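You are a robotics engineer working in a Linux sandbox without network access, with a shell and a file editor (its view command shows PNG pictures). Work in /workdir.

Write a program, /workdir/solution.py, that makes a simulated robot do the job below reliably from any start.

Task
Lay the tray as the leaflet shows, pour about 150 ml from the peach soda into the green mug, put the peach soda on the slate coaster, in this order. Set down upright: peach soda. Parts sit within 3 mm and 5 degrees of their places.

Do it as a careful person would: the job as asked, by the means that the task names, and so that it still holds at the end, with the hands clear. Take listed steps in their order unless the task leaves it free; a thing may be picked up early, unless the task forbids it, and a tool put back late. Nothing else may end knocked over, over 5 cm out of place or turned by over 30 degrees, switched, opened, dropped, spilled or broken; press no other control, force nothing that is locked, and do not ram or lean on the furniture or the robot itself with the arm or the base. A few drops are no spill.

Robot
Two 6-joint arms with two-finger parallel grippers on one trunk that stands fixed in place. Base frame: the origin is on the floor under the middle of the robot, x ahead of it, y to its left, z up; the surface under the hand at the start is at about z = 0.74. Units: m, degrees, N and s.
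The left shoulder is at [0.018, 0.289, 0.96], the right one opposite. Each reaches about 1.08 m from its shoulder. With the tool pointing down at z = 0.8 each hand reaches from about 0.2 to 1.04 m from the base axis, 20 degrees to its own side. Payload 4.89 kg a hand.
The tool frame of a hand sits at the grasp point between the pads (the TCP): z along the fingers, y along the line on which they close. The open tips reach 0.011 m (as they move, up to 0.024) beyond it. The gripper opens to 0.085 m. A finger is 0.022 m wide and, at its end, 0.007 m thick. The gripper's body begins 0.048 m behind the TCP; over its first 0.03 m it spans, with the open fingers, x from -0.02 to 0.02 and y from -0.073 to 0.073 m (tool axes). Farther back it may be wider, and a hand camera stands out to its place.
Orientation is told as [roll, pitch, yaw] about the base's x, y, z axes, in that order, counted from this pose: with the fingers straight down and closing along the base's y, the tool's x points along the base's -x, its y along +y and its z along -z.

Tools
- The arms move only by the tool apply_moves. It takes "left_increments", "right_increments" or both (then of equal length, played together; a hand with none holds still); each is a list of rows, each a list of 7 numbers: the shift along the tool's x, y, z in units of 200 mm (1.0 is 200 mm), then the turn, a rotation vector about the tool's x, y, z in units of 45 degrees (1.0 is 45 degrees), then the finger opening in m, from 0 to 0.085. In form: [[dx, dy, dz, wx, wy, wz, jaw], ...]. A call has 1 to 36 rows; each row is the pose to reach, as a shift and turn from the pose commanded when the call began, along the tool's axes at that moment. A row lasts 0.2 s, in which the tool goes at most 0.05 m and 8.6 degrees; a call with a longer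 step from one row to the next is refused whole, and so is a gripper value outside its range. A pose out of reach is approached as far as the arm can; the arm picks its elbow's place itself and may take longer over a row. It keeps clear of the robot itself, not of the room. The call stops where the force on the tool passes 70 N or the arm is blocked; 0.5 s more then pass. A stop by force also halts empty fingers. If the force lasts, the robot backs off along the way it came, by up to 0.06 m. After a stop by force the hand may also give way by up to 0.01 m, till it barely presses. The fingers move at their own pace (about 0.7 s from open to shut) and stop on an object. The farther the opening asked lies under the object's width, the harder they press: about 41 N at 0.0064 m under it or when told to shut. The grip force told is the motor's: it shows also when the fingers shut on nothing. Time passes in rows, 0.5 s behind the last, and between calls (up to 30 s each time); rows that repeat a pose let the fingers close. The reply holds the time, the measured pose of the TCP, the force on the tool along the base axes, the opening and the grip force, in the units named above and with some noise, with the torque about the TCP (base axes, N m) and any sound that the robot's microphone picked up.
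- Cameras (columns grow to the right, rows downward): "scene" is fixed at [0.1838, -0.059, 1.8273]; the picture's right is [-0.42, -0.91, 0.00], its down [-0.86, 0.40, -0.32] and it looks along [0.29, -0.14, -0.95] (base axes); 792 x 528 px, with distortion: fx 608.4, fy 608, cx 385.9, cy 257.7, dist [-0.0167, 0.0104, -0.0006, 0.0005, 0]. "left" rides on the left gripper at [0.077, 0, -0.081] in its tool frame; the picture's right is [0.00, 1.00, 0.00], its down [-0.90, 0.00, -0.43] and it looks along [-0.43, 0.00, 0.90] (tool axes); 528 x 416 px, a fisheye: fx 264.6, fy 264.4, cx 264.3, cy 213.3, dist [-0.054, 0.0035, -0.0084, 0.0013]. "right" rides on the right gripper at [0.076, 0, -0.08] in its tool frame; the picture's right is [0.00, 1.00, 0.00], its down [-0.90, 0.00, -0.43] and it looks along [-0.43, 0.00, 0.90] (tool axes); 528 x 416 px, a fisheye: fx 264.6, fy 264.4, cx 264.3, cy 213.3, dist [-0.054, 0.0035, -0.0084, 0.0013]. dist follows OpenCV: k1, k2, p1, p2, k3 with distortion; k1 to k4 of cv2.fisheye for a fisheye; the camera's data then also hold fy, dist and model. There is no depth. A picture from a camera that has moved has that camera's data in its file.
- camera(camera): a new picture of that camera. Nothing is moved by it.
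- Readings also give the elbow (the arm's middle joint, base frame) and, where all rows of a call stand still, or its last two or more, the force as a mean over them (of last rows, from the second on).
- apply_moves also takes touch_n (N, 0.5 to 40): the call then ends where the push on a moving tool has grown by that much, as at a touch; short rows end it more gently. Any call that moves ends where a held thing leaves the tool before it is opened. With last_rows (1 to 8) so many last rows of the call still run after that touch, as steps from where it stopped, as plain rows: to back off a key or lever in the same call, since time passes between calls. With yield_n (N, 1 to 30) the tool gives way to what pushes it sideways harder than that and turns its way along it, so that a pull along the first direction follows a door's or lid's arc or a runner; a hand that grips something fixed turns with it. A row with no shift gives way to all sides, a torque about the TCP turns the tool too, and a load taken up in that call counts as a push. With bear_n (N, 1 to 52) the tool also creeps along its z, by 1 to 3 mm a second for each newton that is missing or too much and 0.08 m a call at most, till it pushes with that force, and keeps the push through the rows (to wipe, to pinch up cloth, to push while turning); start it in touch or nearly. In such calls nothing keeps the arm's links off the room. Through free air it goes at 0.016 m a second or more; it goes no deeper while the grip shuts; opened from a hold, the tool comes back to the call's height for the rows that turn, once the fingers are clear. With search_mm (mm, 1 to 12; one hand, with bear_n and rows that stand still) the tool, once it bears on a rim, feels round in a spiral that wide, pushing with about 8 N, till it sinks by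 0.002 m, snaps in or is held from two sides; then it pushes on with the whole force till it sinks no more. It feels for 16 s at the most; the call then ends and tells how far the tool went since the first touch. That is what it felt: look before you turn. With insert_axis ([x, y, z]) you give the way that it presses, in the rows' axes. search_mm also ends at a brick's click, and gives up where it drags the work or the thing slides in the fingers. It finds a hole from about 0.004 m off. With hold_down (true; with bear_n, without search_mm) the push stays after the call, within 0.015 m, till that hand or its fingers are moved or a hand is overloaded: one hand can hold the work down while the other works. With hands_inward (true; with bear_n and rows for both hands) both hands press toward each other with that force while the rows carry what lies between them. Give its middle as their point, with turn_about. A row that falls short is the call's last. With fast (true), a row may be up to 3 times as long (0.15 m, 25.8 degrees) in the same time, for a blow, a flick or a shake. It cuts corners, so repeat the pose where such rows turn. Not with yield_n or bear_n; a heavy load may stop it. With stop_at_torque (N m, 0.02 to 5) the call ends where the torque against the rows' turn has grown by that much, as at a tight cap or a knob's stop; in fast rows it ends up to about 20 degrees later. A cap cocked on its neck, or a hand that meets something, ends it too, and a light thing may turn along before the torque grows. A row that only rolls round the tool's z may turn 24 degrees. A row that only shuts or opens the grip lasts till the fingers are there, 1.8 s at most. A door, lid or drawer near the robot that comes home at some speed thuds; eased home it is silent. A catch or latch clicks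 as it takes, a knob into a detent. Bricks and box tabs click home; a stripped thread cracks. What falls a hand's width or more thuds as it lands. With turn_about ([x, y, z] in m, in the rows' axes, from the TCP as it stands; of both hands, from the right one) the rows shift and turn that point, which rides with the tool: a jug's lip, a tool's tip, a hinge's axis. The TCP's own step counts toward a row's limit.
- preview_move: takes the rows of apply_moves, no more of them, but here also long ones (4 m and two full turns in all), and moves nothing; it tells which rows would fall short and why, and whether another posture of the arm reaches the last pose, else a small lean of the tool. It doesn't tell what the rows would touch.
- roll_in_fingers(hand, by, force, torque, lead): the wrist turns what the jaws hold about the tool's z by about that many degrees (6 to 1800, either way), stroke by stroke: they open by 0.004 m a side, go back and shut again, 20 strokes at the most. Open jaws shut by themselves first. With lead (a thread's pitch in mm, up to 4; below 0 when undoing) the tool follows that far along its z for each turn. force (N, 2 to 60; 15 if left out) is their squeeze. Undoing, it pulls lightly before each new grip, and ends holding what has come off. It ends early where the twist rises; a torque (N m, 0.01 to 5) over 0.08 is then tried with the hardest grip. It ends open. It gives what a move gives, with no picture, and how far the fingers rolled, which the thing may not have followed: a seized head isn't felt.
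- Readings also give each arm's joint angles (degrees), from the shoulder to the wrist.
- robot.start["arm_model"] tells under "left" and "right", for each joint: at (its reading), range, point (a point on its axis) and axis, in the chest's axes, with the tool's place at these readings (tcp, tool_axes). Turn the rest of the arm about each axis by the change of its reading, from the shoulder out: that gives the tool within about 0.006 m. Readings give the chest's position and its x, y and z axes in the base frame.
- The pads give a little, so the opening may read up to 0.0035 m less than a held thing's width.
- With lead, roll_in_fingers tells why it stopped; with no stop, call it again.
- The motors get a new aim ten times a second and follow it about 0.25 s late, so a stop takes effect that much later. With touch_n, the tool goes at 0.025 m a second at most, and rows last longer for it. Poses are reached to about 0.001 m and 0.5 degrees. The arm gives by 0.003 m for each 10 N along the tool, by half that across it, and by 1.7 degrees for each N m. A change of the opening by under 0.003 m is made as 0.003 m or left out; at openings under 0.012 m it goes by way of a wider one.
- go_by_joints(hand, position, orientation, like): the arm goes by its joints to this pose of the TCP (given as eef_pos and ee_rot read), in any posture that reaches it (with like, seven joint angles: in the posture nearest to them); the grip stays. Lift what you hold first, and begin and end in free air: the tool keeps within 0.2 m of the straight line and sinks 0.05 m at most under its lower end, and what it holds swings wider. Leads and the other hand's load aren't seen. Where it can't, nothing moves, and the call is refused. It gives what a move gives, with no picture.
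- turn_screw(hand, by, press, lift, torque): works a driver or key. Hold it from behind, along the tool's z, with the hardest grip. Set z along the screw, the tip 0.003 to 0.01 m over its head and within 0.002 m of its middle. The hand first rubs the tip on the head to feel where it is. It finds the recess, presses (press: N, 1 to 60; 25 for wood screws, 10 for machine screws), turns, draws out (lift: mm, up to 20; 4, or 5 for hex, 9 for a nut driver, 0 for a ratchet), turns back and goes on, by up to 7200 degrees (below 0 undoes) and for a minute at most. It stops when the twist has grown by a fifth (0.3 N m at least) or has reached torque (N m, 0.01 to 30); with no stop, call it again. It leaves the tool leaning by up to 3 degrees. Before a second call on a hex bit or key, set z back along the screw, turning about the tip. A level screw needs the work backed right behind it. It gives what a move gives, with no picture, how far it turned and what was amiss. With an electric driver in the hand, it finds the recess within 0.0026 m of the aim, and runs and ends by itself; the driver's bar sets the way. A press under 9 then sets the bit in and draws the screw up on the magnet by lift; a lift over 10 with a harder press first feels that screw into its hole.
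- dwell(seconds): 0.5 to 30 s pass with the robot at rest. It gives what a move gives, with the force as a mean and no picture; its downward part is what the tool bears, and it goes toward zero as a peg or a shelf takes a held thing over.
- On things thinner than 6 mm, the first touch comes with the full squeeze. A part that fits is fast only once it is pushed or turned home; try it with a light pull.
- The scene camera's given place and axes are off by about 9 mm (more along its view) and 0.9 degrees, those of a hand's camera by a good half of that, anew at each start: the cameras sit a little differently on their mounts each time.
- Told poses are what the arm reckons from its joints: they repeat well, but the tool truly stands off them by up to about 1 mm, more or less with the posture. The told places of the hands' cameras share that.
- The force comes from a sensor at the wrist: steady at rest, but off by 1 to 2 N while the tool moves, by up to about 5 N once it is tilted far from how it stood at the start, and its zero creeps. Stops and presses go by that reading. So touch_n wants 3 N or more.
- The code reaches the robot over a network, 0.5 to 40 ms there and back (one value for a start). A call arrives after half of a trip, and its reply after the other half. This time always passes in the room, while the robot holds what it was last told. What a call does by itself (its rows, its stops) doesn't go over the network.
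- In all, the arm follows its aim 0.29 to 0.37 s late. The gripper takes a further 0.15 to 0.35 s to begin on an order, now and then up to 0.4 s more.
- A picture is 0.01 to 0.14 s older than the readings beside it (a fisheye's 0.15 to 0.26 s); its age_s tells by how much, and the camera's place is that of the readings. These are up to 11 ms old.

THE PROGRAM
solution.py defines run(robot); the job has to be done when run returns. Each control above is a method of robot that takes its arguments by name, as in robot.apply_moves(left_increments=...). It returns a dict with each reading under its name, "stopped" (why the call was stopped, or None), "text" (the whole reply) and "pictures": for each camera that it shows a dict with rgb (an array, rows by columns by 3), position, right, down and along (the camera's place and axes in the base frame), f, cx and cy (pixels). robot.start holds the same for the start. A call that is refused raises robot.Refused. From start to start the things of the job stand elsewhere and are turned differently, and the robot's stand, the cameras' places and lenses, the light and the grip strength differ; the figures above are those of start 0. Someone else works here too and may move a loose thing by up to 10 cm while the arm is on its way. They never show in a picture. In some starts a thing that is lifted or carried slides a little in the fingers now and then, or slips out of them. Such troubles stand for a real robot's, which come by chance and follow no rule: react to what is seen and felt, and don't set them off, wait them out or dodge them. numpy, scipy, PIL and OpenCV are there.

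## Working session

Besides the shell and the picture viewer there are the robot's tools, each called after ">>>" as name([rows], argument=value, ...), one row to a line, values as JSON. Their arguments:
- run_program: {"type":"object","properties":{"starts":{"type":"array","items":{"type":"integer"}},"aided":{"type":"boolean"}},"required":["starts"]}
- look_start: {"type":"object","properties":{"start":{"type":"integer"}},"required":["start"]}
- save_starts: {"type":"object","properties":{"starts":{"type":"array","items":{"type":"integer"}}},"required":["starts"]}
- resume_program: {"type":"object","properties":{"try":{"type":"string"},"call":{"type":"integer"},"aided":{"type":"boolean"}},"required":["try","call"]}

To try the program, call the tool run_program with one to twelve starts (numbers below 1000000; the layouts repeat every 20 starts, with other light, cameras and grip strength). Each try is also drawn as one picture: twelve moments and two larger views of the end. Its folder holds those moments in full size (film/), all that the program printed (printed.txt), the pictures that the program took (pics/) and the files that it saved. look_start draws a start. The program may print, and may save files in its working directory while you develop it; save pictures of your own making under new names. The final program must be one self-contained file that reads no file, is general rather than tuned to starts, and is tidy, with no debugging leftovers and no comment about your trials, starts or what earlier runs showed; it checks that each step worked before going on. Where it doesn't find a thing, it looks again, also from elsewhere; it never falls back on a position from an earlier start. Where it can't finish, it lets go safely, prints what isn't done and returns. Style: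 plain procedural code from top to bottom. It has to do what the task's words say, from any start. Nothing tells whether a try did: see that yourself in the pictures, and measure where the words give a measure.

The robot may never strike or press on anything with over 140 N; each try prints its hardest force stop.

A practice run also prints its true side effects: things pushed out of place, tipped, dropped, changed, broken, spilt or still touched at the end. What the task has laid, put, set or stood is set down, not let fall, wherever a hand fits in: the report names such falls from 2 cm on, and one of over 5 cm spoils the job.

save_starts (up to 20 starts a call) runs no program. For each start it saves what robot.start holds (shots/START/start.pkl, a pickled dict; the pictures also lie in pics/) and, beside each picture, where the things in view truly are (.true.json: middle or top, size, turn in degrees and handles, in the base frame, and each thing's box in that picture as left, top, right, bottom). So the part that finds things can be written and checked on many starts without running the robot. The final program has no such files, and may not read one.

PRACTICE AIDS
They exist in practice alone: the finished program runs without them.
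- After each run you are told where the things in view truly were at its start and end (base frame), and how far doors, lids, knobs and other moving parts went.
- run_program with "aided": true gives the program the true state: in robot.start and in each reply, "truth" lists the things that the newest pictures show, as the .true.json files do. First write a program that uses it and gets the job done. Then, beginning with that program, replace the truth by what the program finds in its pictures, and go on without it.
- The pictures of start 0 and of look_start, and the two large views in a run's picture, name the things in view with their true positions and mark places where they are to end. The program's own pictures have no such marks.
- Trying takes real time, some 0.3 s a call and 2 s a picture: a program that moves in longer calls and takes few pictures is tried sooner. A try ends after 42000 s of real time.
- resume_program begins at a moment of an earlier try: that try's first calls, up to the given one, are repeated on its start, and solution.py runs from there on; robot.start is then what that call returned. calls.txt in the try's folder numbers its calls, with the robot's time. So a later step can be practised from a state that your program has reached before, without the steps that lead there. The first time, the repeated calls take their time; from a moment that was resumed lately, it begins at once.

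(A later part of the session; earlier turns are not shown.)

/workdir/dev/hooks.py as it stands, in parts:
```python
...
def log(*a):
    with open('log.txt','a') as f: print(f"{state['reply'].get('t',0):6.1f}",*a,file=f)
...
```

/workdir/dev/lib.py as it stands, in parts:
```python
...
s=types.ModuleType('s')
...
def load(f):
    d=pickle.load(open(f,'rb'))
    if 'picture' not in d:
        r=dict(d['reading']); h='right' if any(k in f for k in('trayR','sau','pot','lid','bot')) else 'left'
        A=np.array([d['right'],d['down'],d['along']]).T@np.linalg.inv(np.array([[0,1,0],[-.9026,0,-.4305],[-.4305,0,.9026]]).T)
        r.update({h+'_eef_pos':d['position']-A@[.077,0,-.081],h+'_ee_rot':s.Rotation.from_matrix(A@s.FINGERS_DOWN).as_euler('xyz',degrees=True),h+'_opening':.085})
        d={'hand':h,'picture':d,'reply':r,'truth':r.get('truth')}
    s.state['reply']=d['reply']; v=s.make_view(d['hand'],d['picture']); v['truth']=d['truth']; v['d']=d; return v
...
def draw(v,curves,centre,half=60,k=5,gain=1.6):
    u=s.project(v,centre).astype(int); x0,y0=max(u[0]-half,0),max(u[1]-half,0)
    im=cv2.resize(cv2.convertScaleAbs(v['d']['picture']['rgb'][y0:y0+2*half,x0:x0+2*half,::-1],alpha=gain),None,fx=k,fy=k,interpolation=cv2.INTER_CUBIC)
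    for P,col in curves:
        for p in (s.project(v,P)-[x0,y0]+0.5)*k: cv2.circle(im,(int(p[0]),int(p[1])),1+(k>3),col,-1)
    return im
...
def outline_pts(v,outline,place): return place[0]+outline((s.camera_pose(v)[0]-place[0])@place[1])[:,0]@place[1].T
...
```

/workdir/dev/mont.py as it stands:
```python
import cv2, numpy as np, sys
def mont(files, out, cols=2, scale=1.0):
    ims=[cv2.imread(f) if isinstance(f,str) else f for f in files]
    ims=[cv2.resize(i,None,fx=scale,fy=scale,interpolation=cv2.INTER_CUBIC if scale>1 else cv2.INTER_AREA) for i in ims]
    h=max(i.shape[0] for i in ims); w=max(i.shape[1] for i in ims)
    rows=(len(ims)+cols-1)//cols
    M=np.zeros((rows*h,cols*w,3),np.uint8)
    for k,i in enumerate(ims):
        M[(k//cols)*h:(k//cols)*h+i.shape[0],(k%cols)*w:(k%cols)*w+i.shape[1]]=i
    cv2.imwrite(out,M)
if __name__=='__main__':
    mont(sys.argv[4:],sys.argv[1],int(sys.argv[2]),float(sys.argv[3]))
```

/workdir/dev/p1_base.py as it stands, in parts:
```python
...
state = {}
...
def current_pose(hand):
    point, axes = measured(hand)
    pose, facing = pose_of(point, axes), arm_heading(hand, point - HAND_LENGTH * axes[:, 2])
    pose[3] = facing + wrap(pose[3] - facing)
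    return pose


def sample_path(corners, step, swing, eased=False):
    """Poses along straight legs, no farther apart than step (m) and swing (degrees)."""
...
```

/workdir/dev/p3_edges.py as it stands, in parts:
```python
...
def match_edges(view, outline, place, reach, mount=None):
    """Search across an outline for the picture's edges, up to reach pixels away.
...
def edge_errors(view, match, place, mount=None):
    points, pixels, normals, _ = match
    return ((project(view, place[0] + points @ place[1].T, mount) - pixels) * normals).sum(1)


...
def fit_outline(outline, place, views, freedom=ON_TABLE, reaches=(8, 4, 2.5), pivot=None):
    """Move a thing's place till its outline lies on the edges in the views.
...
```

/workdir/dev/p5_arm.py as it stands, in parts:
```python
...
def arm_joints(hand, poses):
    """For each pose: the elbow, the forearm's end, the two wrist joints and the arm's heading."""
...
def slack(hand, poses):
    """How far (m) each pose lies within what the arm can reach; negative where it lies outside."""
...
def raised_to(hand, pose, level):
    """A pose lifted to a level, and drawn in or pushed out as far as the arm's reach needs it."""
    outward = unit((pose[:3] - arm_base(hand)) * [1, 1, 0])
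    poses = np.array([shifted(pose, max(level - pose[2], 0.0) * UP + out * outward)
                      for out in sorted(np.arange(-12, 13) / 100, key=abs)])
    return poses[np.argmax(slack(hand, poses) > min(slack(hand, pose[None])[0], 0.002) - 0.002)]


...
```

View /workdir/start0/pics/000_scene.png

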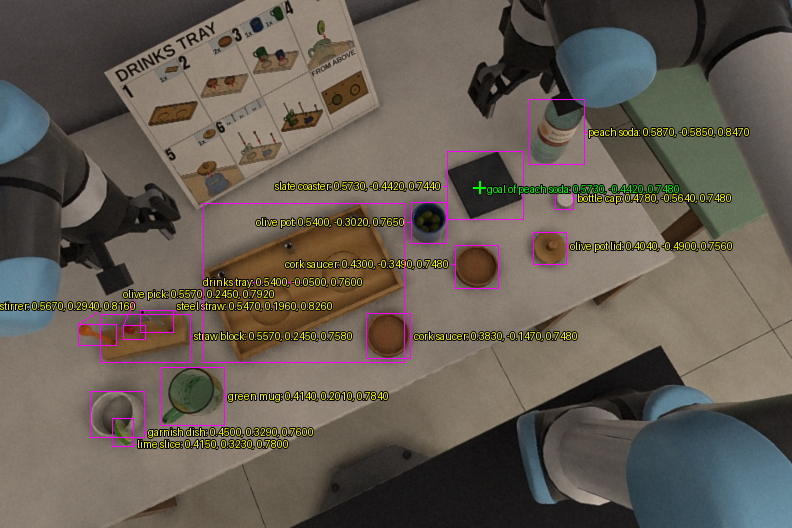

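```bash
cd /workdir/runs; for s in 41 42 43 44 45 46 47 48; do echo "== $s"; grep -B1 -E 'SITS (NOT )?(straw|pick)' 009_start$s/log.txt | grep there | cut -c1-130; awk '/plan mug/{p=1} /plan pot/{p=0} p' 009_start$s/log.txt | grep -E 'plan|load|lower|SITS|there mug' | cut -c1-140;  grep -B1 -E 'SITS (NOT )?(left saucer)' 009_start$s/log.txt | cut -c1-130; done
```

```text
== 41
 242.8   there straw q 1.00 [700.7  79.8 835. ] tilt 0.1 yaw -0.1 | err [-0.3  0.8 -0. ] ttilt 0
  95.1 plan mug ('left', 0, 195)
  98.8   there mug q 0.85 [545.4 218.5 784. ] tilt 0.0 yaw 94.2 | err [ 1.4 -0.5  0. ] ttilt 0 tyaw 95.0
 100.3   there mug q 0.92 [545.5 218.2 784. ] tilt 0.0 yaw 94.1 | err [ 1.5 -0.8  0. ] ttilt 0 tyaw 95.0
 110.6   load mug q 0.63 d [ 3.1  0.3 -2.1] [623.4  42.7 836.9] tilt 1.1 yaw 89.2 | err [0.4 0.7 1.9] ttilt 0 tyaw 91.0
 114.8   lower [ 0.4 -0.1  2. ] [-74.2   0.9  -0. ]
 118.4   there mug q 0.80 [625.8  38.  797. ] tilt 0.0 yaw 91.1 | err [ 1.8 -1.   0. ] ttilt 0 tyaw 91.0
 118.4 !!SITS NOT mug [ 2.3 -2.1  0. ] tilt 0.0
 118.4 plan mug ('left', 0, 195)
 120.2   there mug q 0.81 [625.8  38.  797. ] tilt 0.0 yaw 91.2 | err [ 1.8 -1.   0. ] ttilt 0 tyaw 91.0
 121.8   there mug q 0.80 [626.1  37.8 797. ] tilt 0.0 yaw 91.0 | err [ 2.1 -1.2  0. ] ttilt 0 tyaw 91.0
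 131.3   load mug q 0.60 d [ 2.4  0.3 -1.5] [624.5  42.2 835.6] tilt 0.8 yaw 89.6 | err [0.5 0.2 1.6] ttilt 0 tyaw 91.0
 135.4   lower [ 0.2 -0.4  1.8] [-74.9   0.7  -0. ]
 139.1   there mug q 0.80 [625.2  38.6 797. ] tilt 0.0 yaw 90.3 | err [ 1.2 -0.4  0. ] ttilt 0 tyaw 91.0
 139.1 SITS mug [ 1.6 -1.4  0. ] tilt 0.0
  63.9   there left saucer q 0.81 [622.4  23.6 757. ] tilt 0.0 yaw 29.9 | err [-0.6  0.6  0. ] ttilt 0
  63.9 SITS left saucer [-0.2  1.5  0. ] tilt 0.0
== 42
 246.9   there straw q 0.94 [700.2 179.5 835. ] tilt 0.1 yaw 0.0 | err [ 0.2  0.5 -0. ] ttilt 0
 300.5   there pick q 0.82 [699.9 -81.2 801.5] tilt 0.5 yaw -0.0 | err [-1.1 -0.2 -0.5] ttilt 0
  93.6 plan mug ('left', 0, 165)
  97.7   there mug q 0.90 [657.  372.6 784. ] tilt 0.0 yaw 87.7 | err [-1.  -0.4  0. ] ttilt 0 tyaw 87.0
  99.3 !!NOT there mug q 0.03 [657.  372.6 784. ] tilt 0.0 yaw 87.7 | err [-29.  -77.4   0. ] ttilt 0 tyaw 84.0
 104.8 plan mug ('left', 0, 195)
 109.3   there mug q 0.85 [685.5 449.9 784. ] tilt 0.0 yaw 83.3 | err [-0.5 -0.1  0. ] ttilt 0 tyaw 84.0
 110.9   there mug q 0.93 [685.8 449.6 784. ] tilt 0.0 yaw 83.0 | err [-0.2 -0.4  0. ] ttilt 0 tyaw 84.0
 121.9   load mug q 0.58 d [ 1.6 -0.2 -1.1] [621.9 141.  835.6] tilt 1.0 yaw 90.6 | err [-0.1  0.   1.6] ttilt 0 tyaw 90.0
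 126.2   lower [ 0.3 -0.2  1.2] [-75.9   0.8   0. ]
 129.8   there mug q 0.83 [622.9 138.2 797. ] tilt 0.0 yaw 88.9 | err [-1.1 -0.8  0. ] ttilt 0 tyaw 89.0
 129.8 SITS mug [ 0.4 -1.2  0. ] tilt 0.0
  62.5   there left saucer q 0.77 [624.4 123.  757. ] tilt 0.0 yaw 29.7 | err [1.4 1.  0. ] ttilt 0
  62.5 SITS left saucer [0.3 0.4 0. ] tilt 0.0
== 43
 218.2   there straw q 0.62 [752.1 230.5 835. ] tilt 0.7 yaw -0.0 | err [ 1.1  0.5 -0. ] ttilt 0
  86.3 plan mug ('left', 0, 195)
  91.5   there mug q 0.85 [849.7 556.9 784. ] tilt 0.0 yaw 50.9 | err [ 0.7 -0.1  0. ] ttilt 0 tyaw 51.0
  92.9   there mug q 0.82 [849.5 556.6 784. ] tilt 0.0 yaw 50.7 | err [ 0.5 -0.4  0. ] ttilt 0 tyaw 51.0
 105.3   load mug q 0.45 d [0. 0. 0.] [673.  191.  833.7] tilt 0.2 yaw 89.8 | err [ 0.  -0.  -0.3] ttilt 0 tyaw 90.0
 109.2   lower [ 0.4 -0.1  0.1] [-75.1  -0.1  -0. ]
 112.6   there mug q 0.85 [675. 190. 797.] tilt 0.0 yaw 90.0 | err [ 1.  0. -0.] ttilt 0 tyaw 90.0
 112.6 SITS mug [1.9 0.  0. ] tilt 0.0
  64.2   there left saucer q 0.79 [673.3 172.8 757. ] tilt 0.0 yaw -30.3 | err [ 1.3 -0.2  0. ] ttilt 0
  64.2 SITS left saucer [-0.7  0.4  0. ] tilt 0.0
== 44
 245.8   there straw q 0.88 [751.  130.7 835. ] tilt 0.2 yaw 0.1 | err [ 1.   0.7 -0. ] ttilt 0
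  93.1 plan mug ('left', 0, 165)
 102.7 !!NOT there mug q 0.02 [934.9 351.7 784. ] tilt 0.0 yaw -80.4 | err [60.9 14.7  0. ] ttilt 0 tyaw -85.0
 102.7 plan mug ('left', 0, 165)
 104.7   there mug q 0.95 [874.4 337.6 784. ] tilt 0.0 yaw -85.1 | err [0.4 0.6 0. ] ttilt 0 tyaw -85.0
 106.2   there mug q 0.98 [874.  337.7 784. ] tilt 0.0 yaw -85.0 | err [-0.   0.7  0. ] ttilt 0 tyaw -85.0
 121.8   load mug q 0.65 d [ 3.4  0.1 -1.6] [674.3  91.8 836.2] tilt 0.3 yaw 90.3 | err [0.3 1.8 2.2] ttilt 0 tyaw 90.0
 125.9   lower [-0.3  0.3  1.6] [-105.4    0.8    0. ]
 129.4   there mug q 0.80 [672.7  89.3 797. ] tilt 0.0 yaw 90.4 | err [-0.3  0.3  0. ] ttilt 0 tyaw 90.0
 129.4 SITS mug [-0.4 -1.1  0. ] tilt 0.0
  65.4   there left saucer q 0.94 [673.8  73.3 757. ] tilt 0.0 yaw -29.7 | err [0.8 0.3 0. ] ttilt 0
  65.4 SITS left saucer [0.4 0.6 0. ] tilt 0.0
== 45
 251.0   there straw q 0.88 [700.3 228.4 835. ] tilt 0.6 yaw -0.0 | err [ 0.3 -0.6 -0. ] ttilt 1
 301.6   there pick q 1.00 [701.7 -32.8 801.5] tilt 2.6 yaw -0.1 | err [-0.3 -0.8 -0.5] ttilt 3
 102.0 plan mug ('left', 0, 165)
 110.9   there mug q 0.92 [578.3 370.9 784. ] tilt 0.0 yaw -100.4 | err [ 0.3 -0.1  0. ] ttilt 0 tyaw -101.0
 112.4   there mug q 0.94 [578.2 371.2 784. ] tilt 0.0 yaw -100.2 | err [0.2 0.2 0. ] ttilt 0 tyaw -101.0
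 127.0   load mug q 0.74 d [ 0.1  0.  -1.3] [622.7 189.4 835.5] tilt 1.0 yaw 90.2 | err [-0.3 -0.6  1.5] ttilt 0 tyaw 90.0
 131.2   lower [ 0.  -0.1  1.5] [-105.1    0.4    0. ]
 134.7   there mug q 0.77 [623.1 187.1 797. ] tilt 0.0 yaw 90.0 | err [ 0.1 -0.9  0. ] ttilt 0 tyaw 90.0
 134.7 SITS mug [ 0.1 -0.6  0. ] tilt 0.0
  74.1   there left saucer q 0.96 [623.1 170.2 757. ] tilt 0.0 yaw -30.3 | err [ 0.1 -0.8  0. ] ttilt 0
  74.1 SITS left saucer [ 0.2 -0.7  0. ] tilt 0.0
== 46
 216.3   there straw q 0.62 [750.7 279.9 835. ] tilt 0.3 yaw -0.0 | err [-0.3  0.9 -0. ] ttilt 0
 290.6   there pick q 0.95 [749.8  22.4 801.5] tilt 2.6 yaw -0.0 | err [-1.2  0.4 -0.5] ttilt 3
  88.5 plan mug ('left', 0, 195)
  91.9   there mug q 0.85 [644.8 397.1 784. ] tilt 0.0 yaw 78.4 | err [0.8 0.1 0. ] ttilt 0 tyaw 79.0
  93.4   there mug q 0.82 [644.9 396.7 784. ] tilt 0.0 yaw 78.4 | err [ 0.9 -0.3  0. ] ttilt 0 tyaw 79.0
 102.9   load mug q 0.71 d [0.5 0.3 2.4] [670.8 240.7 831.5] tilt 0.8 yaw 92.1 | err [-0.2  1.7  2.5] ttilt 2 tyaw 93.0
 106.9   lower [-0.3 -0.3  2.1] [-77.7  -0.9  -0. ]
 110.4   there mug q 0.77 [671.8 238.  797. ] tilt 0.0 yaw 90.5 | err [ 0.8 -0.   0. ] ttilt 0 tyaw 91.0
 110.4 SITS mug [ 0.1 -1.4  0. ] tilt 0.0
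  66.1   there left saucer q 0.87 [671.4 222.2 757. ] tilt 0.0 yaw -30.3 | err [-0.6  0.2  0. ] ttilt 0
  66.1 SITS left saucer [-1.  -0.2  0. ] tilt 0.0
== 47
  93.9 plan mug ('left', 0, 165)
  97.8   there mug q 0.96 [537.1 301.8 784. ] tilt 0.0 yaw -118.2 | err [0.1 0.8 0. ] ttilt 0 tyaw -119.0
  99.3   there mug q 0.98 [537.  302.2 784. ] tilt 0.0 yaw -118.1 | err [-0.   1.2  0. ] ttilt 0 tyaw -119.0
 113.2   load mug q 0.56 d [ 2.9  0.1 -0.4] [525.3  43.2 834.1] tilt 0.6 yaw 89.8 | err [0.3 0.2 0.1] ttilt 0 tyaw 90.0
 117.2   lower [-0.2 -0.1  0.4] [-105.     0.4   -0. ]
 120.7   there mug q 0.75 [524.8  39.3 797. ] tilt 0.0 yaw 89.9 | err [-0.2  0.3 -0. ] ttilt 0 tyaw 90.0
 120.7 SITS mug [ 0.3 -0.4  0. ] tilt 0.0
  68.9   there left saucer q 0.88 [524.6  22.7 757. ] tilt 0.0 yaw -30.0 | err [0.6 0.7 0. ] ttilt 0
  68.9 SITS left saucer [1.1 0.  0. ] tilt 0.0
== 48
 215.1   there straw q 1.00 [601.  181.6 835. ] tilt 0.5 yaw 0.1 | err [ 1.   0.6 -0. ] ttilt 0
 264.4   there pick q 0.95 [602.  -78.7 801.5] tilt 0.3 yaw 0.1 | err [ 1.   1.3 -0.5] ttilt 1
  90.1 plan mug ('left', 0, 195)
  93.3   there mug q 0.90 [370.8 213.5 784. ] tilt 0.0 yaw 104.4 | err [0.8 1.5 0. ] ttilt 0 tyaw 105.0
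  94.8   there mug q 0.89 [371.  213.2 784. ] tilt 0.0 yaw 104.4 | err [1.  1.2 0. ] ttilt 0 tyaw 105.0
 104.4   load mug q 0.64 d [ 0.2  0.1 -0.6] [524.1 141.8 834.7] tilt 0.3 yaw 90.3 | err [1.1 0.8 0.7] ttilt 0 tyaw 90.0
 108.5   lower [ 0.  -0.4  0.5] [-74.7   0.2  -0. ]
 112.1   there mug q 0.79 [524.6 140.3 797. ] tilt 0.0 yaw 89.5 | err [ 0.6  1.3 -0. ] ttilt 0 tyaw 90.0
 112.1 SITS mug [ 0.5 -0.6  0. ] tilt 0.0
  68.2   there left saucer q 0.96 [523.7 124.  757. ] tilt 0.0 yaw -29.9 | err [0.7 1.  0. ] ttilt 0
  68.2 SITS left saucer [0.3 0.7 0. ] tilt 0.0
```

```bash
cd /workdir/runs; for k in saucer pot lid lime straw pick bottle; do for s in 41 42 43 44 45 46 47 48; do grep -E -A6 "load .*$k" 009_start$s/log.txt | grep -E 'load|lower' | sed -E 's/\[[ 0-9.-]{18,}\] tilt/tilt/' | awk -v s=$s '/load/{printf "\n%s %s", s, $0} /lower/{sub(/\] \[.*/,"]"); $1=""; printf "%s", $0}' | cut -c1-170; done; done
```

```text
41   56.6   load left saucer q 0.51 d [ 1.   0.2 -0.3] [621.5  21.5 787.8] tilt 0.4 yaw 29.9 | err [-0.5 -0.5  0.8] ttilt 0 lower [-0.1 -0.3 1. ]
41   88.1   load right saucer q 0.71 d [-0.9  0.1  0.5] tilt 1.1 yaw -30.2 | err [ 3.2 -1.5  0.2] ttilt 0 lower [-0. 0.1 2. ]

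42   55.1   load left saucer q 0.81 d [-0.3  0.   0.4] [624.5 121.5 786.8] tilt 0.5 yaw 29.8 | err [ 0.5  0.5 -0.2] ttilt 0 lower [ 0.5 0.2 -0.1]
42   86.0   load right saucer q 0.58 d [ 0.5 -0.1 -1.3] [623.5 -21.1 788.2] tilt 0.3 yaw -30.0 | err [-0.5 -0.1  1.2] ttilt 0 lower [-0.3 -0.3 1.5]

43   57.4   load left saucer q 0.72 d [-0.5  0.1  0.1] [672.1 172.2 786.5] tilt 0.2 yaw -30.3 | err [ 1.1 -0.8 -0.5] ttilt 1 lower [-0.3 -0.1 0.7]
43   79.4   load right saucer q 0.53 d [-0.5  0.1  0.6] [674.7  28.1 787.5] tilt 0.8 yaw -29.8 | err [ 1.7 -0.9 -0.5] ttilt 0 lower [ 0.5 0.1 -0.3]

44   58.1   load left saucer q 0.67 d [-0.4  0.2  0.2] [673.9  71.  787.1] tilt 0.5 yaw -29.8 | err [0.9 0.  0.1] ttilt 0 lower [ 0.5 -0.1 -0.1]
44   85.8   load right saucer q 0.84 d [0.7 0.1 0.7] [673.9 -72.3 787.8] tilt 0.7 yaw 29.8 | err [-0.1 -1.3  0.8] ttilt 1 lower [0.3 0.4 1. ]

45   66.7   load left saucer q 0.76 d [-0.  -0.2 -0.6] [622.9 170.9 787.8] tilt 0.4 yaw -30.2 | err [-0.1 -0.1  0.8] ttilt 0 lower [-0.5 -0.6 0.7]
45   94.6   load right saucer q 0.78 d [-0.2  0.1 -0.6] [623.2  27.1 788.3] tilt 0.8 yaw 29.9 | err [0.2 1.1 0.3] ttilt 0 lower [ 0. -0.2 1.1]

46   58.8   load left saucer q 0.78 d [-0.1  0.   0.3] [673.7 222.1 786.6] tilt 0.4 yaw -29.9 | err [-0.3  0.1 -0.4] ttilt 0 lower [-0.5 -0.8 0.3]
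46   81.0   load right saucer q 0.72 d [-0.5 -0.  -0.1] [671.3  79.  787.1] tilt 1.4 yaw -29.9 | err [ 0.3 -0.   0.1] ttilt 0 lower [ 0.1 -0.2 -0.1]

47   62.0   load left saucer q 0.64 d [ 1.5  0.2 -1.4] [522.8  22.6 789. ] tilt 0.6 yaw -30.1 | err [-0.2  0.6  2. ] ttilt 0 lower [-0.2 -0.3 2.4]
47   87.0   load right saucer q 0.61 d [-2.7  0.1  2.2] tilt 2.2 yaw -30.0 | err [ 2.6 -0.9 -2.3] ttilt 0 lower [ 0.3 -0.5 2.1]

48   60.8   load left saucer q 0.75 d [ 0.5  0.1 -0.5] [523.9 122.5 789.6] tilt 0.5 yaw -29.9 | err [-0.1  0.5  0.6] ttilt 0 lower [-0.2 0.6 1. ]
48   82.7   load right saucer q 0.67 d [-0.3  0.2  2.6] [523.4 -21.1 784.2] tilt 1.0 yaw -30.2 | err [1.4 0.9 0.2] ttilt 0 lower [ 0.6 -0.3 -0.2]

41  154.2   load pot q 0.90 d [-0.9  0.2  0.1] tilt 0.5 yaw -29.9 | err [ 2.4 -1.1 -0.3] ttilt 0 lower [ 0.1 -0.8 -0.3]

42  150.8   load pot q 1.00 d [ 0.7 -0.  -1. ] [620.6 -24.7 815.8] tilt 0.3 yaw 29.8 | err [-0.4  0.3  0.8] ttilt 0 lower [-0.1 0.1 0.8]

43  127.4   load pot q 1.00 d [-0.2  0.1 -0.7] [675.2  29.  816.5] tilt 0.3 yaw -30.4 | err [0.2 0.  0.5] ttilt 0 lower [ 0.4 -0.6 0.6]

44  150.6   load pot q 0.87 d [-0.2  0.2 -0.6] [673.8 -72.1 816.4] tilt 0.8 yaw 30.0 | err [-0.2 -1.1  0.4] ttilt 0 lower [-0. 0.2 0.6]

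45  157.3   load pot q 1.00 d [ 0.8  0.1 -0.5] [622.4  27.  815. ] tilt 0.7 yaw 29.6 | err [-0.6  0.   1. ] ttilt 0 lower [ 0.4 -0.1 0.3]

46  125.1   load pot q 1.00 d [ 0.3  0.  -1.2] [671.9  78.2 815.9] tilt 0.2 yaw -29.9 | err [-1.1  1.2  0.9] ttilt 0 lower [0.5 0.5 0.7]

47  141.7   load pot q 1.00 d [-0.1  0.1 -0.7] tilt 0.4 yaw 30.0 | err [ 0.1 -0.2  1.1] ttilt 0 lower [ 0.1 -0. 0.6]

48  127.7   load pot q 0.87 d [-0.9  0.2 -0.1] [524.1 -21.6 815.8] tilt 0.9 yaw -29.9 | err [ 1.1  0.4 -0.2] ttilt 1 lower [-0.3 0.4 0.1]

41  204.4   load lid q 0.58 d [-0.2  0.1 -2.5] tilt 0.3 yaw -29.9 | err [ 2.  -1.5  2.1] ttilt 0 lower [ 0.1 -0.2 2. ]

42  209.9   load lid q 0.94 d [ 1.6 -0.1 -1.8] [622.1 -23.9 845.8] tilt 1.5 yaw 30.0 | err [0.1 0.1 1.8] ttilt 0 lower [-0.4 0.3 1.3]

43  179.5   load lid q 0.74 d [0.1 0.2 0. ] [674.   28.1 844. ] tilt 0.3 yaw 29.9 | err [ 1.   0.1 -0. ] ttilt 0 lower [-0.4 0. -0.4]

44  210.3   load lid q 1.00 d [ 1.9  0.1 -1.9] [670.8 -70.6 846. ] tilt 0.6 yaw 15.1 | err [-0.2 -0.6  2. ] ttilt 0 lower [-0.1 -0.1 1.3]

45  215.7   load lid q 0.95 d [ 1.8  0.1 -2.4] [621.1  26.1 847. ] tilt 0.8 yaw 29.8 | err [0.1 0.1 2. ] ttilt 0 lower [0.4 0. 2. ]

46  179.9   load lid q 0.81 d [-0.3 -0.   1. ] [672.6  78.2 843.6] tilt 0.6 yaw 30.3 | err [ 1.6  1.2 -1.4] ttilt 1 lower [ 0.2 0.1 -1.3]

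47  188.5   load lid q 0.71 d [-2.1  0.1  2.2] tilt 0.1 yaw 14.7 | err [ 3.6  0.7 -2.5] ttilt 0 lower [0.6 0.4 1.8]

48  179.9   load lid q 0.53 d [-0.   0.  -2.3] [521.3 -20.9 847.1] tilt 1.1 yaw 30.4 | err [0.3 0.1 2.1] ttilt 0 lower [-0. -0. 1.7]

41  179.5   load lime q 0.29 d [0. 0. 0.] [659.2  20.8 889. ] tilt 0.4 yaw -0.4 | err [ 2.2 -0.2 -0. ] ttilt 0 tyaw 0.0 lower [ 0.3 -0.1 -0.5]

42  179.4   load lime q 1.00 d [-1.  -0.2  1.3] [660.2 121.3 889.7] tilt 0.3 yaw -0.2 | err [ 1.2  0.3 -1.3] ttilt 0 tyaw 0.0 lower [ 0.3 -1. -1.6]

43  150.4   load lime q 1.00 d [-0.8  0.2  1. ] [712.  172.7 889.6] tilt 0.2 yaw -0.2 | err [ 2.   0.7 -1.4] ttilt 0 tyaw 0.0 lower [ 0.6 -0.4 -1.7]

44  179.0   load lime q 0.24 d [0. 0. 0.] [708.2  71.6 891.6] tilt 0.4 yaw 0.3 | err [ 0.2 -0.4  4.6] ttilt 1 tyaw 0.0 lower [-0.3 0. 0.5]

45  185.9   load lime q 1.00 d [-0.8 -0.   1. ] [658.8 170.8 886.8] tilt 0.2 yaw -0.0 | err [ 1.8 -0.2 -1.2] ttilt 0 tyaw 0.0 lower [ 0.8 -0.1 -1.2]

46  149.9   load lime q 1.00 d [-1.7  0.1  1.5] [708.1 219.9 888.2] tilt 0.1 yaw -0.1 | err [ 1.1  0.9 -1.8] ttilt 0 tyaw 0.0 lower [ 0. 0.2 -2.5]

47  165.3   load lime q 0.21 d [0. 0. 0.] [560.   21.5 889.3] tilt 0.1 yaw -0.1 | err [-0.   0.5 -0.7] ttilt 0 tyaw 0.0 lower [ 0.4 0.9 -0.4]

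48  151.3   load lime q 0.29 d [0. 0. 0.] [559.  122.1 890.5] tilt 0.2 yaw 0.0 | err [ 1.   0.1 -0.5] ttilt 1 tyaw 0.0 lower [ 0.3 -0.4 -0.7]

41  233.9   load straw q 0.94 d [0. 0. 0.] [702.1  79.  886.7] tilt 0.1 yaw 30.1 | err [ 0.1 -0.  -0.3] ttilt 1 lower [ 0.4 0.5 -0.5]

42  238.0   load straw q 0.69 d [0. 0. 0.] [702.3 179.7 886.2] tilt 0.2 yaw -14.7 | err [ 0.3 -0.3  0.2] ttilt 0 lower [ 0.2 -0.2 -0.2]

43  210.0   load straw q 0.69 d [0. 0. 0.] [750.4 230.2 886.6] tilt 0.3 yaw 0.1 | err [ 1.4  0.2 -0.4] ttilt 0 lower [ 0.2 0.1 -0.2]

44  237.3   load straw q 0.88 d [0. 0. 0.] [751.6 129.  886. ] tilt 0.0 yaw -14.8 | err [-0.4 -0.  -0. ] ttilt 0 lower [-0.5 -0.4 -0.4]

45  242.4   load straw q 0.94 d [0. 0. 0.] [701.  230.9 885.8] tilt 0.1 yaw -0.1 | err [ 0.  -0.1 -0.2] ttilt 0 lower [0.4 0.3 0.2]

46  207.7   load straw q 0.69 d [0. 0. 0.] [751.4 280.8 885.6] tilt 0.1 yaw -0.3 | err [-0.6  0.8 -0.4] ttilt 1 lower [ 0.3 -0. 0.3]

48  206.4   load straw q 1.00 d [0. 0. 0.] [601.2 179.5 886.7] tilt 0.3 yaw -14.8 | err [ 0.2  0.5 -0.3] ttilt 0 lower [ 0.2 -0.7 -0.1]

42  291.8   load pick q 0.91 d [0. 0. 0.] [699.7 -80.1 852. ] tilt 0.2 yaw -30.0 | err [-0.3 -0.1 -0. ] ttilt 0 lower [ 0. -0.3 -0.2]

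45  293.2   load pick q 0.95 d [0. 0. 0.] [700.7 -30.4 852.2] tilt 0.3 yaw -15.2 | err [-0.3 -0.4  0.2] ttilt 0 lower [-0.3 0.1 0.2]

46  282.0   load pick q 0.95 d [0. 0. 0.] [751.4  20.1 852.6] tilt 0.1 yaw -14.8 | err [-0.6  0.1 -0.4] ttilt 0 lower [-0.3 -0.5 -0.4]

48  255.7   load pick q 1.00 d [0. 0. 0.] [603.7 -79.1 852.7] tilt 0.1 yaw -29.7 | err [-0.3  0.9  1.7] ttilt 0 lower [ 0. -0.4 1.3]

42  337.9   load bottle q 0.42 d [0. 0. 0.] [554.5  46.7 864.1] tilt 54.8 yaw 50.4 | err [-0.5 -0.3  0.1] ttilt 55
42  347.3   load bottle q 0.93 d [ 0.6  0.  -2.3] tilt 1.1 yaw -0.1 | err [-0.6  0.1  0. ] ttilt 0 lower [1.4 0.8 0.3]
```

```bash
cd /workdir/dev
cat >> lib.py <<'EOF'
def loadv(run,n):
    d=pickle.load(open(f'/workdir/runs/{run}/v{n}.pkl','rb')); s.state.update(d['state']); return load(f'/workdir/runs/{run}/v{n}.pkl')
def views_before(run,pat):
    import re
    out=[];n=None
    for l in open(f'/workdir/runs/{run}/log.txt'):
        m=re.search(r'view v(\d+)',l)
        if m: n=int(m.group(1))
        elif re.search(pat,l) and n not in out: out.append(n)
    return out
def tru(v,name): return [t for t in v['truth'] if t['name']==name and 'centre' in t][0]
EOF
cat > /tmp/b.py <<'EOF'
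import sys; sys.path.insert(0,'/workdir/dev')
from lib import *
ims=[]
for r in ('009_start42','009_start45','009_start48'):
    for n in views_before(r,'there bottle')[:2]:
        v=loadv(r,n); t=tru(v,'peach soda'); P=(np.r_[t['centre'][:2],.74],np.eye(3))
        m=s.match_edges(v,s.bottle_outline,P,2.5)
        ims.append(cv2.resize(draw(v,[(outline_pts(v,s.bottle_outline,P),(0,0,255)),(P[0]+m[0],(0,255,0))],P[0]+[0,0,.13],half=130,k=2),(520,520)))
mont(ims,'/tmp/a.png',3,1.0)
EOF
OMP_NUM_THREADS=1 python3 /tmp/b.py
```

```text
(no output)
```

View /tmp/a.png

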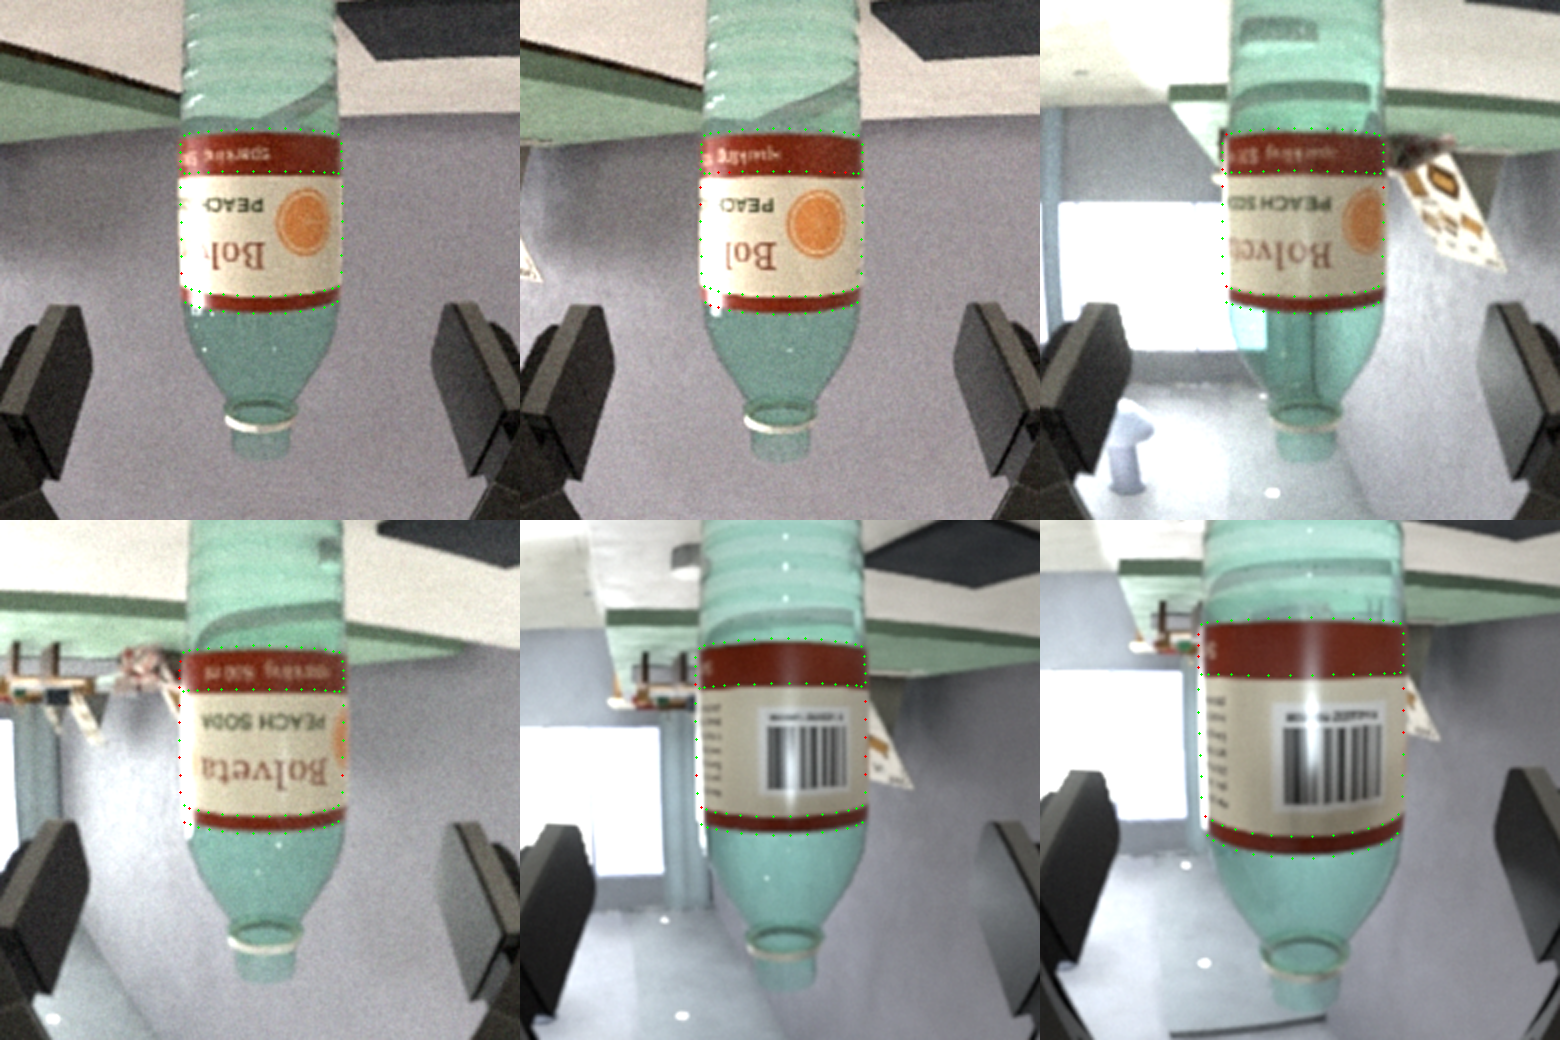

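```bash
cd /workdir/dev; cat > /tmp/b.py <<'EOF'
import sys; sys.path.insert(0,'/workdir/dev')
from lib import *
for r in ('009_start42','009_start45','009_start48'):
    for n in views_before(r,'there bottle'):
        v=loadv(r,n); t=tru(v,'peach soda'); P=s.state['things']['bottle']
        out=[]
        for z in (0,.001):
            f,q=s.fit_outline(s.bottle_outline,P,[v],np.diag([.004,.004,z,0,0,0]))
            out+= [(f[0]+[0,0,.107]-t['centre'])*1000,round(q,2)]
        m=s.match_edges(v,s.bottle_outline,f,2.5); e=s.edge_errors(v,m,f)
        print(r,n,*out,[round(float(np.median(e[np.abs(m[0][:,2]-h)<1e-5])),2) for h in (.0805,.095,.1378,.144)])
EOF
OMP_NUM_THREADS=1 python3 /tmp/b.py 2>&1 | grep -v -i warn; tail -5 ../runs/009_start46/log.txt | cut -c1-500; tail -22 ../runs/009_start42/log.txt | cut -c1-200
```

```text
009_start42 48 [ 0.53 -0.8   0.  ] 0.54 [ 3.01 -1.86  0.96] 0.75 [0.09, -0.53, 0.03, 0.89]
009_start42 49 [-0.18 -0.05  0.  ] 0.54 [ 3.08 -2.11  1.16] 0.66 [-0.01, -0.77, 0.11, 0.69]
009_start42 50 [ 0.47 -0.43  0.  ] 0.55 [ 3.39 -1.79  1.01] 0.74 [0.02, -0.63, 0.08, 0.81]
009_start42 51 [-0.03 -0.26  0.  ] 0.57 [ 3.03 -1.35  1.37] 0.71 [-0.08, -0.94, 0.1, 0.74]
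009_start42 57 [ 0.   -0.56  0.  ] 0.59 [ 4.01 -0.13  1.16] 0.84 [0.07, -0.53, -0.08, 0.56]
009_start45 47 [ 1.78 -2.43  0.  ] 0.43 [ 1.97 -3.45  0.88] 0.88 [0.19, -0.64, -0.33, 0.8]
009_start45 48 [ 4.12 -2.05  0.  ] 0.49 [ 4.62 -2.84  0.79] 0.92 [0.19, -0.45, -0.27, 0.8]
009_start45 49 [ 3.06 -3.53  0.  ] 0.54 [ 3.05 -3.53  0.68] 0.86 [0.13, -0.3, -0.39, 0.81]
009_start45 50 [ 2.34 -0.92  0.  ] 0.32 [ 2.52 -2.3   1.18] 0.8 [0.44, -0.44, -0.43, 0.89]
009_start45 51 [ 1.94 -3.08  0.  ] 0.5 [ 2.02 -3.6   0.78] 0.88 [0.21, -0.38, -0.27, 0.88]
009_start45 52 [ 4.16 -1.77  0.  ] 0.42 [ 4.97 -2.71  0.82] 0.86 [0.27, -0.48, -0.63, 0.56]
009_start48 45 [ 2.48 -3.52  0.  ] 0.58 [ 2.33 -3.05  0.58] 0.79 [0.17, -0.26, -0.16, 1.01]
009_start48 46 [ 1.82 -1.67  0.  ] 0.41 [ 1.93 -2.13  0.74] 0.67 [0.22, -0.6, -0.23, 1.02]
009_start48 47 [ 2.28 -3.39  0.  ] 0.5 [ 2.13 -3.35  0.65] 0.76 [0.1, -0.38, -0.12, 0.93]
009_start48 48 [ 2.39 -3.28  0.  ] 0.41 [ 2.37 -3.2   0.73] 0.75 [0.16, -0.38, -0.27, 0.89]
009_start48 49 [ 2.44 -3.29  0.  ] 0.45 [ 2.43 -3.2   0.69] 0.75 [0.13, -0.34, -0.24, 0.95]
009_start48 50 [ 2.18 -3.77  0.  ] 0.59 [ 2.14 -3.73  0.58] 0.84 [0.17, -0.47, -0.3, 0.79]
009_start48 51 [ 0.71 -1.17  0.  ] 0.29 [ 1.44 -2.85  1.21] 0.68 [0.2, -0.74, -0.16, 1.04]
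 290.6 plan bottle ('right', 65, 315)
 290.6   route left 3 z 1.1 to [ 420.  500. 1100.   20.    0.    0.]
 295.4   route right 3 z 1.102 to [ 473.7 -217.7  880.3  -50.6   65.     0. ]
 297.8   move right off [-11.8 -66.1 222.1] F [ 0.9  1.5 -1.6]  !!right hand out of reach, approached as far as the arm can: row 10 (row 10: the arm would meet the robot's body; short by 0.007 m and 2.0 degrees) stops so far: 1 stopped in row 10 (right hand): the arm was blocked (arm near the robot's body); the commanded pose is now the measured one
 297.8 END
 319.7   move right off [0.3 0.1 0. ] F [ 3.2 -3.  -0.4]  
 323.4   jaw right 56.0 58.8 N 15.5
 324.6   route right 3 z 0.971 to [571.3  65.3 951.3  50.   64.9   0. ]
 330.9   route left 3 z 1.101 to [693.  230.8 964.    0.    0.  -30. ]
 335.1 view v52 left
 335.1   there mug q 0.76 [622.7 138.3 797. ] tilt 0.0 yaw 88.7 | err [-0.3  0.3  0. ] ttilt 0 tyaw 88.0
 337.9 view v53 left
 337.9 view v54 right
 337.9   load bottle q 0.42 d [0. 0. 0.] [554.5  46.7 864.1] tilt 54.8 yaw 50.4 | err [-0.5 -0.3  0.1] ttilt 55
 337.9 view v55 left
 340.6   route right 3 z 0.972 to [ 756.1 -332.5  867.3   -0.    64.9    0. ]
 347.3 view v56 right
 347.3   load bottle q 0.93 d [ 0.6  0.  -2.3] [ 760.4 -331.9  879. ] tilt 1.1 yaw -0.1 | err [-0.6  0.1  0. ] ttilt 0
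 347.3   there coaster q 0.78 [ 761.2 -332.2  744. ] tilt 0.0 yaw 1.2 | err [2.2 0.8 0. ] ttilt 0
 349.3   move right off [-0.3 -0.6  0.2] F [ 2.8 -2.8 -3.5]  
 350.8   move right off [ 1.4  0.8 10.3] F [ 3.2 -2.5 -2.8] TOUCH 
 350.8   lower [1.4 0.8 0.3] [-0.  65.8  0. ]
 352.6   jaw right 85.0 85.3 N 0.0
 354.9 view v57 right
 354.9   there bottle q 0.59 [ 763.  -331.6  855. ] tilt 0.0 yaw -0.0 | err [ 0.  -0.6  0. ] ttilt 0
 354.9 SITS bottle [1.8 0.6 0. ] tilt 0.0
 354.9 END
```

```bash
cd /workdir/dev; cat > /tmp/b.py <<'EOF'
import sys; sys.path.insert(0,'/workdir/dev')
from lib import *
R=[]
for r in ('009_start42','009_start45','009_start48'):
    for n in views_before(r,'there bottle')[:4]:
        v=loadv(r,n); t=tru(v,'peach soda'); f=(np.array(t['centre'])-[0,0,.107],np.eye(3))
        m=s.match_edges(v,s.bottle_outline,f,4); e=s.edge_errors(v,m,f); e2=s.edge_errors(v,m,(f[0]+[0,0,.001],f[1]))
        o=[h*1000-float(np.median((e/(e2-e))[np.abs(m[0][:,2]-h)<1e-5])) for h in (.0805,.095,.1378,.144)]
        side=np.all([np.abs(m[0][:,2]-h)>1e-5 for h in (.0805,.095,.1378,.144)],0)
        e3=s.edge_errors(v,(m[0]*[33/32,33/32,1],)+m[1:],f)
        o.append(32-np.mean((e/(e3-e))[side&(m[0][:,2]<.094)])); o.append(32-np.mean((e/(e3-e))[side&(m[0][:,2]>.094)]))
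        print(r,n,np.array(o)); R.append(o)
print(np.mean(R,0))
EOF
OMP_NUM_THREADS=1 python3 /tmp/b.py 2>&1 | grep -v -i warn
cat > /tmp/c.py <<'EOF'
import sys; sys.path.insert(0,'/workdir/dev')
from lib import *
n=max(int(f.split('/v')[-1][:-4]) for f in glob.glob('/workdir/runs/009_start46/v*.pkl'))
v=loadv('009_start46',n)
start=s.current_pose('right'); goal=np.array([.4737,-.2177,.8803,-50.6,65,0])
up,over=s.raised_to('right',start,1.102),s.raised_to('right',goal,1.102)
P=s.sample_path([start,up,over,goal],.04,7.5)
el,end,kn,wr,fa=s.arm_joints('right',P)
for i in range(len(P)): print(i+1,P[i],'elbow',el[i],'end',end[i],'kn',kn[i],'wr',wr[i],fa[i].round(),s.slack('right',P)[i].round(3))
print(v['d']['reply'].keys())
EOF
OMP_NUM_THREADS=1 python3 /tmp/c.py
```

```text
009_start42 48 [ 81.84  96.47 138.   143.39  32.02  32.3 ]
009_start42 49 [ 82.13  96.9  138.14 143.64  32.08  32.68]
009_start42 50 [ 82.03  96.66 137.98 143.47  32.06  32.43]
009_start42 51 [ 82.04  96.68 137.92 143.46  32.01  32.11]
009_start45 47 [ 81.76  96.48 138.31 143.35  32.38  31.71]
009_start45 48 [ 81.71  96.3  138.05 143.12  32.04  32.6 ]
009_start45 49 [ 81.64  96.04 138.02 143.12  31.46  30.87]
009_start45 50 [ 81.59  96.23 138.41 143.36  31.02  32.85]
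009_start48 45 [ 81.48  96.03 137.92 142.99  31.58  31.91]
009_start48 46 [ 81.29  96.04 137.87 142.96  31.94  32.5 ]
009_start48 47 [ 81.66  96.16 137.86 143.11  31.58  32.3 ]
009_start48 48 [ 81.71  96.23 138.08 143.08  31.42  32.34]
[ 81.74  96.35 138.05 143.25  31.8   32.22]
1 [  0.43  -0.47   1.1  -22.61   6.41  -0.27] elbow [-0.09 -0.34  1.35] end [ 0.25 -0.53  1.33] kn [ 0.32 -0.41  1.33] wr [ 0.4  -0.46  1.34] -29.0 0.05
2 [  0.43  -0.44   1.1  -25.72  12.92  -0.24] elbow [-0.12 -0.34  1.34] end [ 0.24 -0.5   1.32] kn [ 0.3  -0.38  1.32] wr [ 0.38 -0.42  1.34] -24.0 0.029
3 [  0.44  -0.42   1.1  -28.83  19.43  -0.21] elbow [-0.13 -0.36  1.33] end [ 0.24 -0.48  1.3 ] kn [ 0.28 -0.35  1.3 ] wr [ 0.37 -0.38  1.33] -17.0 0.017
4 [  0.44  -0.39   1.1  -31.94  25.94  -0.18] elbow [-0.14 -0.39  1.33] end [ 0.24 -0.45  1.28] kn [ 0.26 -0.32  1.28] wr [ 0.35 -0.33  1.32] -9.0 0.016
5 [  0.45  -0.36   1.1  -35.05  32.45  -0.15] elbow [-0.13 -0.42  1.34] end [ 0.25 -0.42  1.26] kn [ 0.25 -0.28  1.26] wr [ 0.34 -0.28  1.31] 1.0 0.025
6 [  0.45  -0.33   1.1  -38.16  38.96  -0.12] elbow [-0.1  -0.45  1.35] end [ 0.27 -0.38  1.24] kn [ 0.25 -0.25  1.24] wr [ 0.33 -0.24  1.29] 10.0 0.028
7 [  0.46  -0.3    1.1  -41.27  45.47  -0.09] elbow [-0.06 -0.46  1.37] end [ 0.29 -0.34  1.23] kn [ 0.24 -0.22  1.23] wr [ 0.33 -0.19  1.27] 19.0 0.025
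8 [  0.46  -0.27   1.1  -44.38  51.98  -0.06] elbow [-0.02 -0.46  1.38] end [ 0.3  -0.3   1.21] kn [ 0.25 -0.18  1.21] wr [ 0.33 -0.14  1.25] 26.0 0.025
9 [  0.47  -0.25   1.1  -47.49  58.49  -0.03] elbow [ 0.03 -0.44  1.38] end [ 0.32 -0.26  1.2 ] kn [ 0.25 -0.14  1.2 ] wr [ 0.33 -0.09  1.23] 32.0 0.028
10 [  0.47  -0.22   1.1  -50.6   65.     0.  ] elbow [ 0.06 -0.42  1.38] end [ 0.33 -0.21  1.19] kn [ 0.26 -0.11  1.19] wr [ 0.33 -0.05  1.2 ] 37.0 0.015
11 [  0.47  -0.22   1.07 -50.6   65.     0.  ] elbow [ 0.08 -0.41  1.38] end [ 0.33 -0.21  1.16] kn [ 0.26 -0.11  1.16] wr [ 0.33 -0.05  1.17] 37.0 0.015
12 [  0.47  -0.22   1.03 -50.6   65.     0.  ] elbow [ 0.1  -0.39  1.38] end [ 0.33 -0.21  1.12] kn [ 0.26 -0.11  1.12] wr [ 0.33 -0.05  1.13] 37.0 0.015
13 [  0.47  -0.22   0.99 -50.6   65.     0.  ] elbow [ 0.13 -0.37  1.38] end [ 0.33 -0.21  1.08] kn [ 0.26 -0.11  1.08] wr [ 0.33 -0.05  1.09] 37.0 0.015
14 [  0.47  -0.22   0.95 -50.6   65.     0.  ] elbow [ 0.16 -0.35  1.37] end [ 0.33 -0.21  1.05] kn [ 0.26 -0.11  1.05] wr [ 0.33 -0.05  1.06] 37.0 0.015
15 [  0.47  -0.22   0.92 -50.6   65.     0.  ] elbow [ 0.19 -0.33  1.35] end [ 0.33 -0.21  1.01] kn [ 0.26 -0.11  1.01] wr [ 0.33 -0.05  1.02] 37.0 0.015
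16 [  0.47  -0.22   0.88 -50.6   65.     0.  ] elbow [ 0.22 -0.3   1.34] end [ 0.33 -0.21  0.97] kn [ 0.26 -0.11  0.97] wr [ 0.33 -0.05  0.98] 37.0 0.015
dict_keys(['stopped', 'text', 't', 'left_eef_pos', 'left_ee_rot', 'left_ft_force', 'left_mean force', 'left_moment', 'left_opening', 'left_grip_force', 'left_joint angles', 'left_elbow', 'right_eef_pos', 'right_ee_rot', 'right_ft_force', 'right_mean force', 'right_moment', 'right_opening', 'right_grip_force', 'right_joint angles', 'right_elbow', "left joints allow a turn about the tool's z of", 'chest position', 'chest axes'])
```

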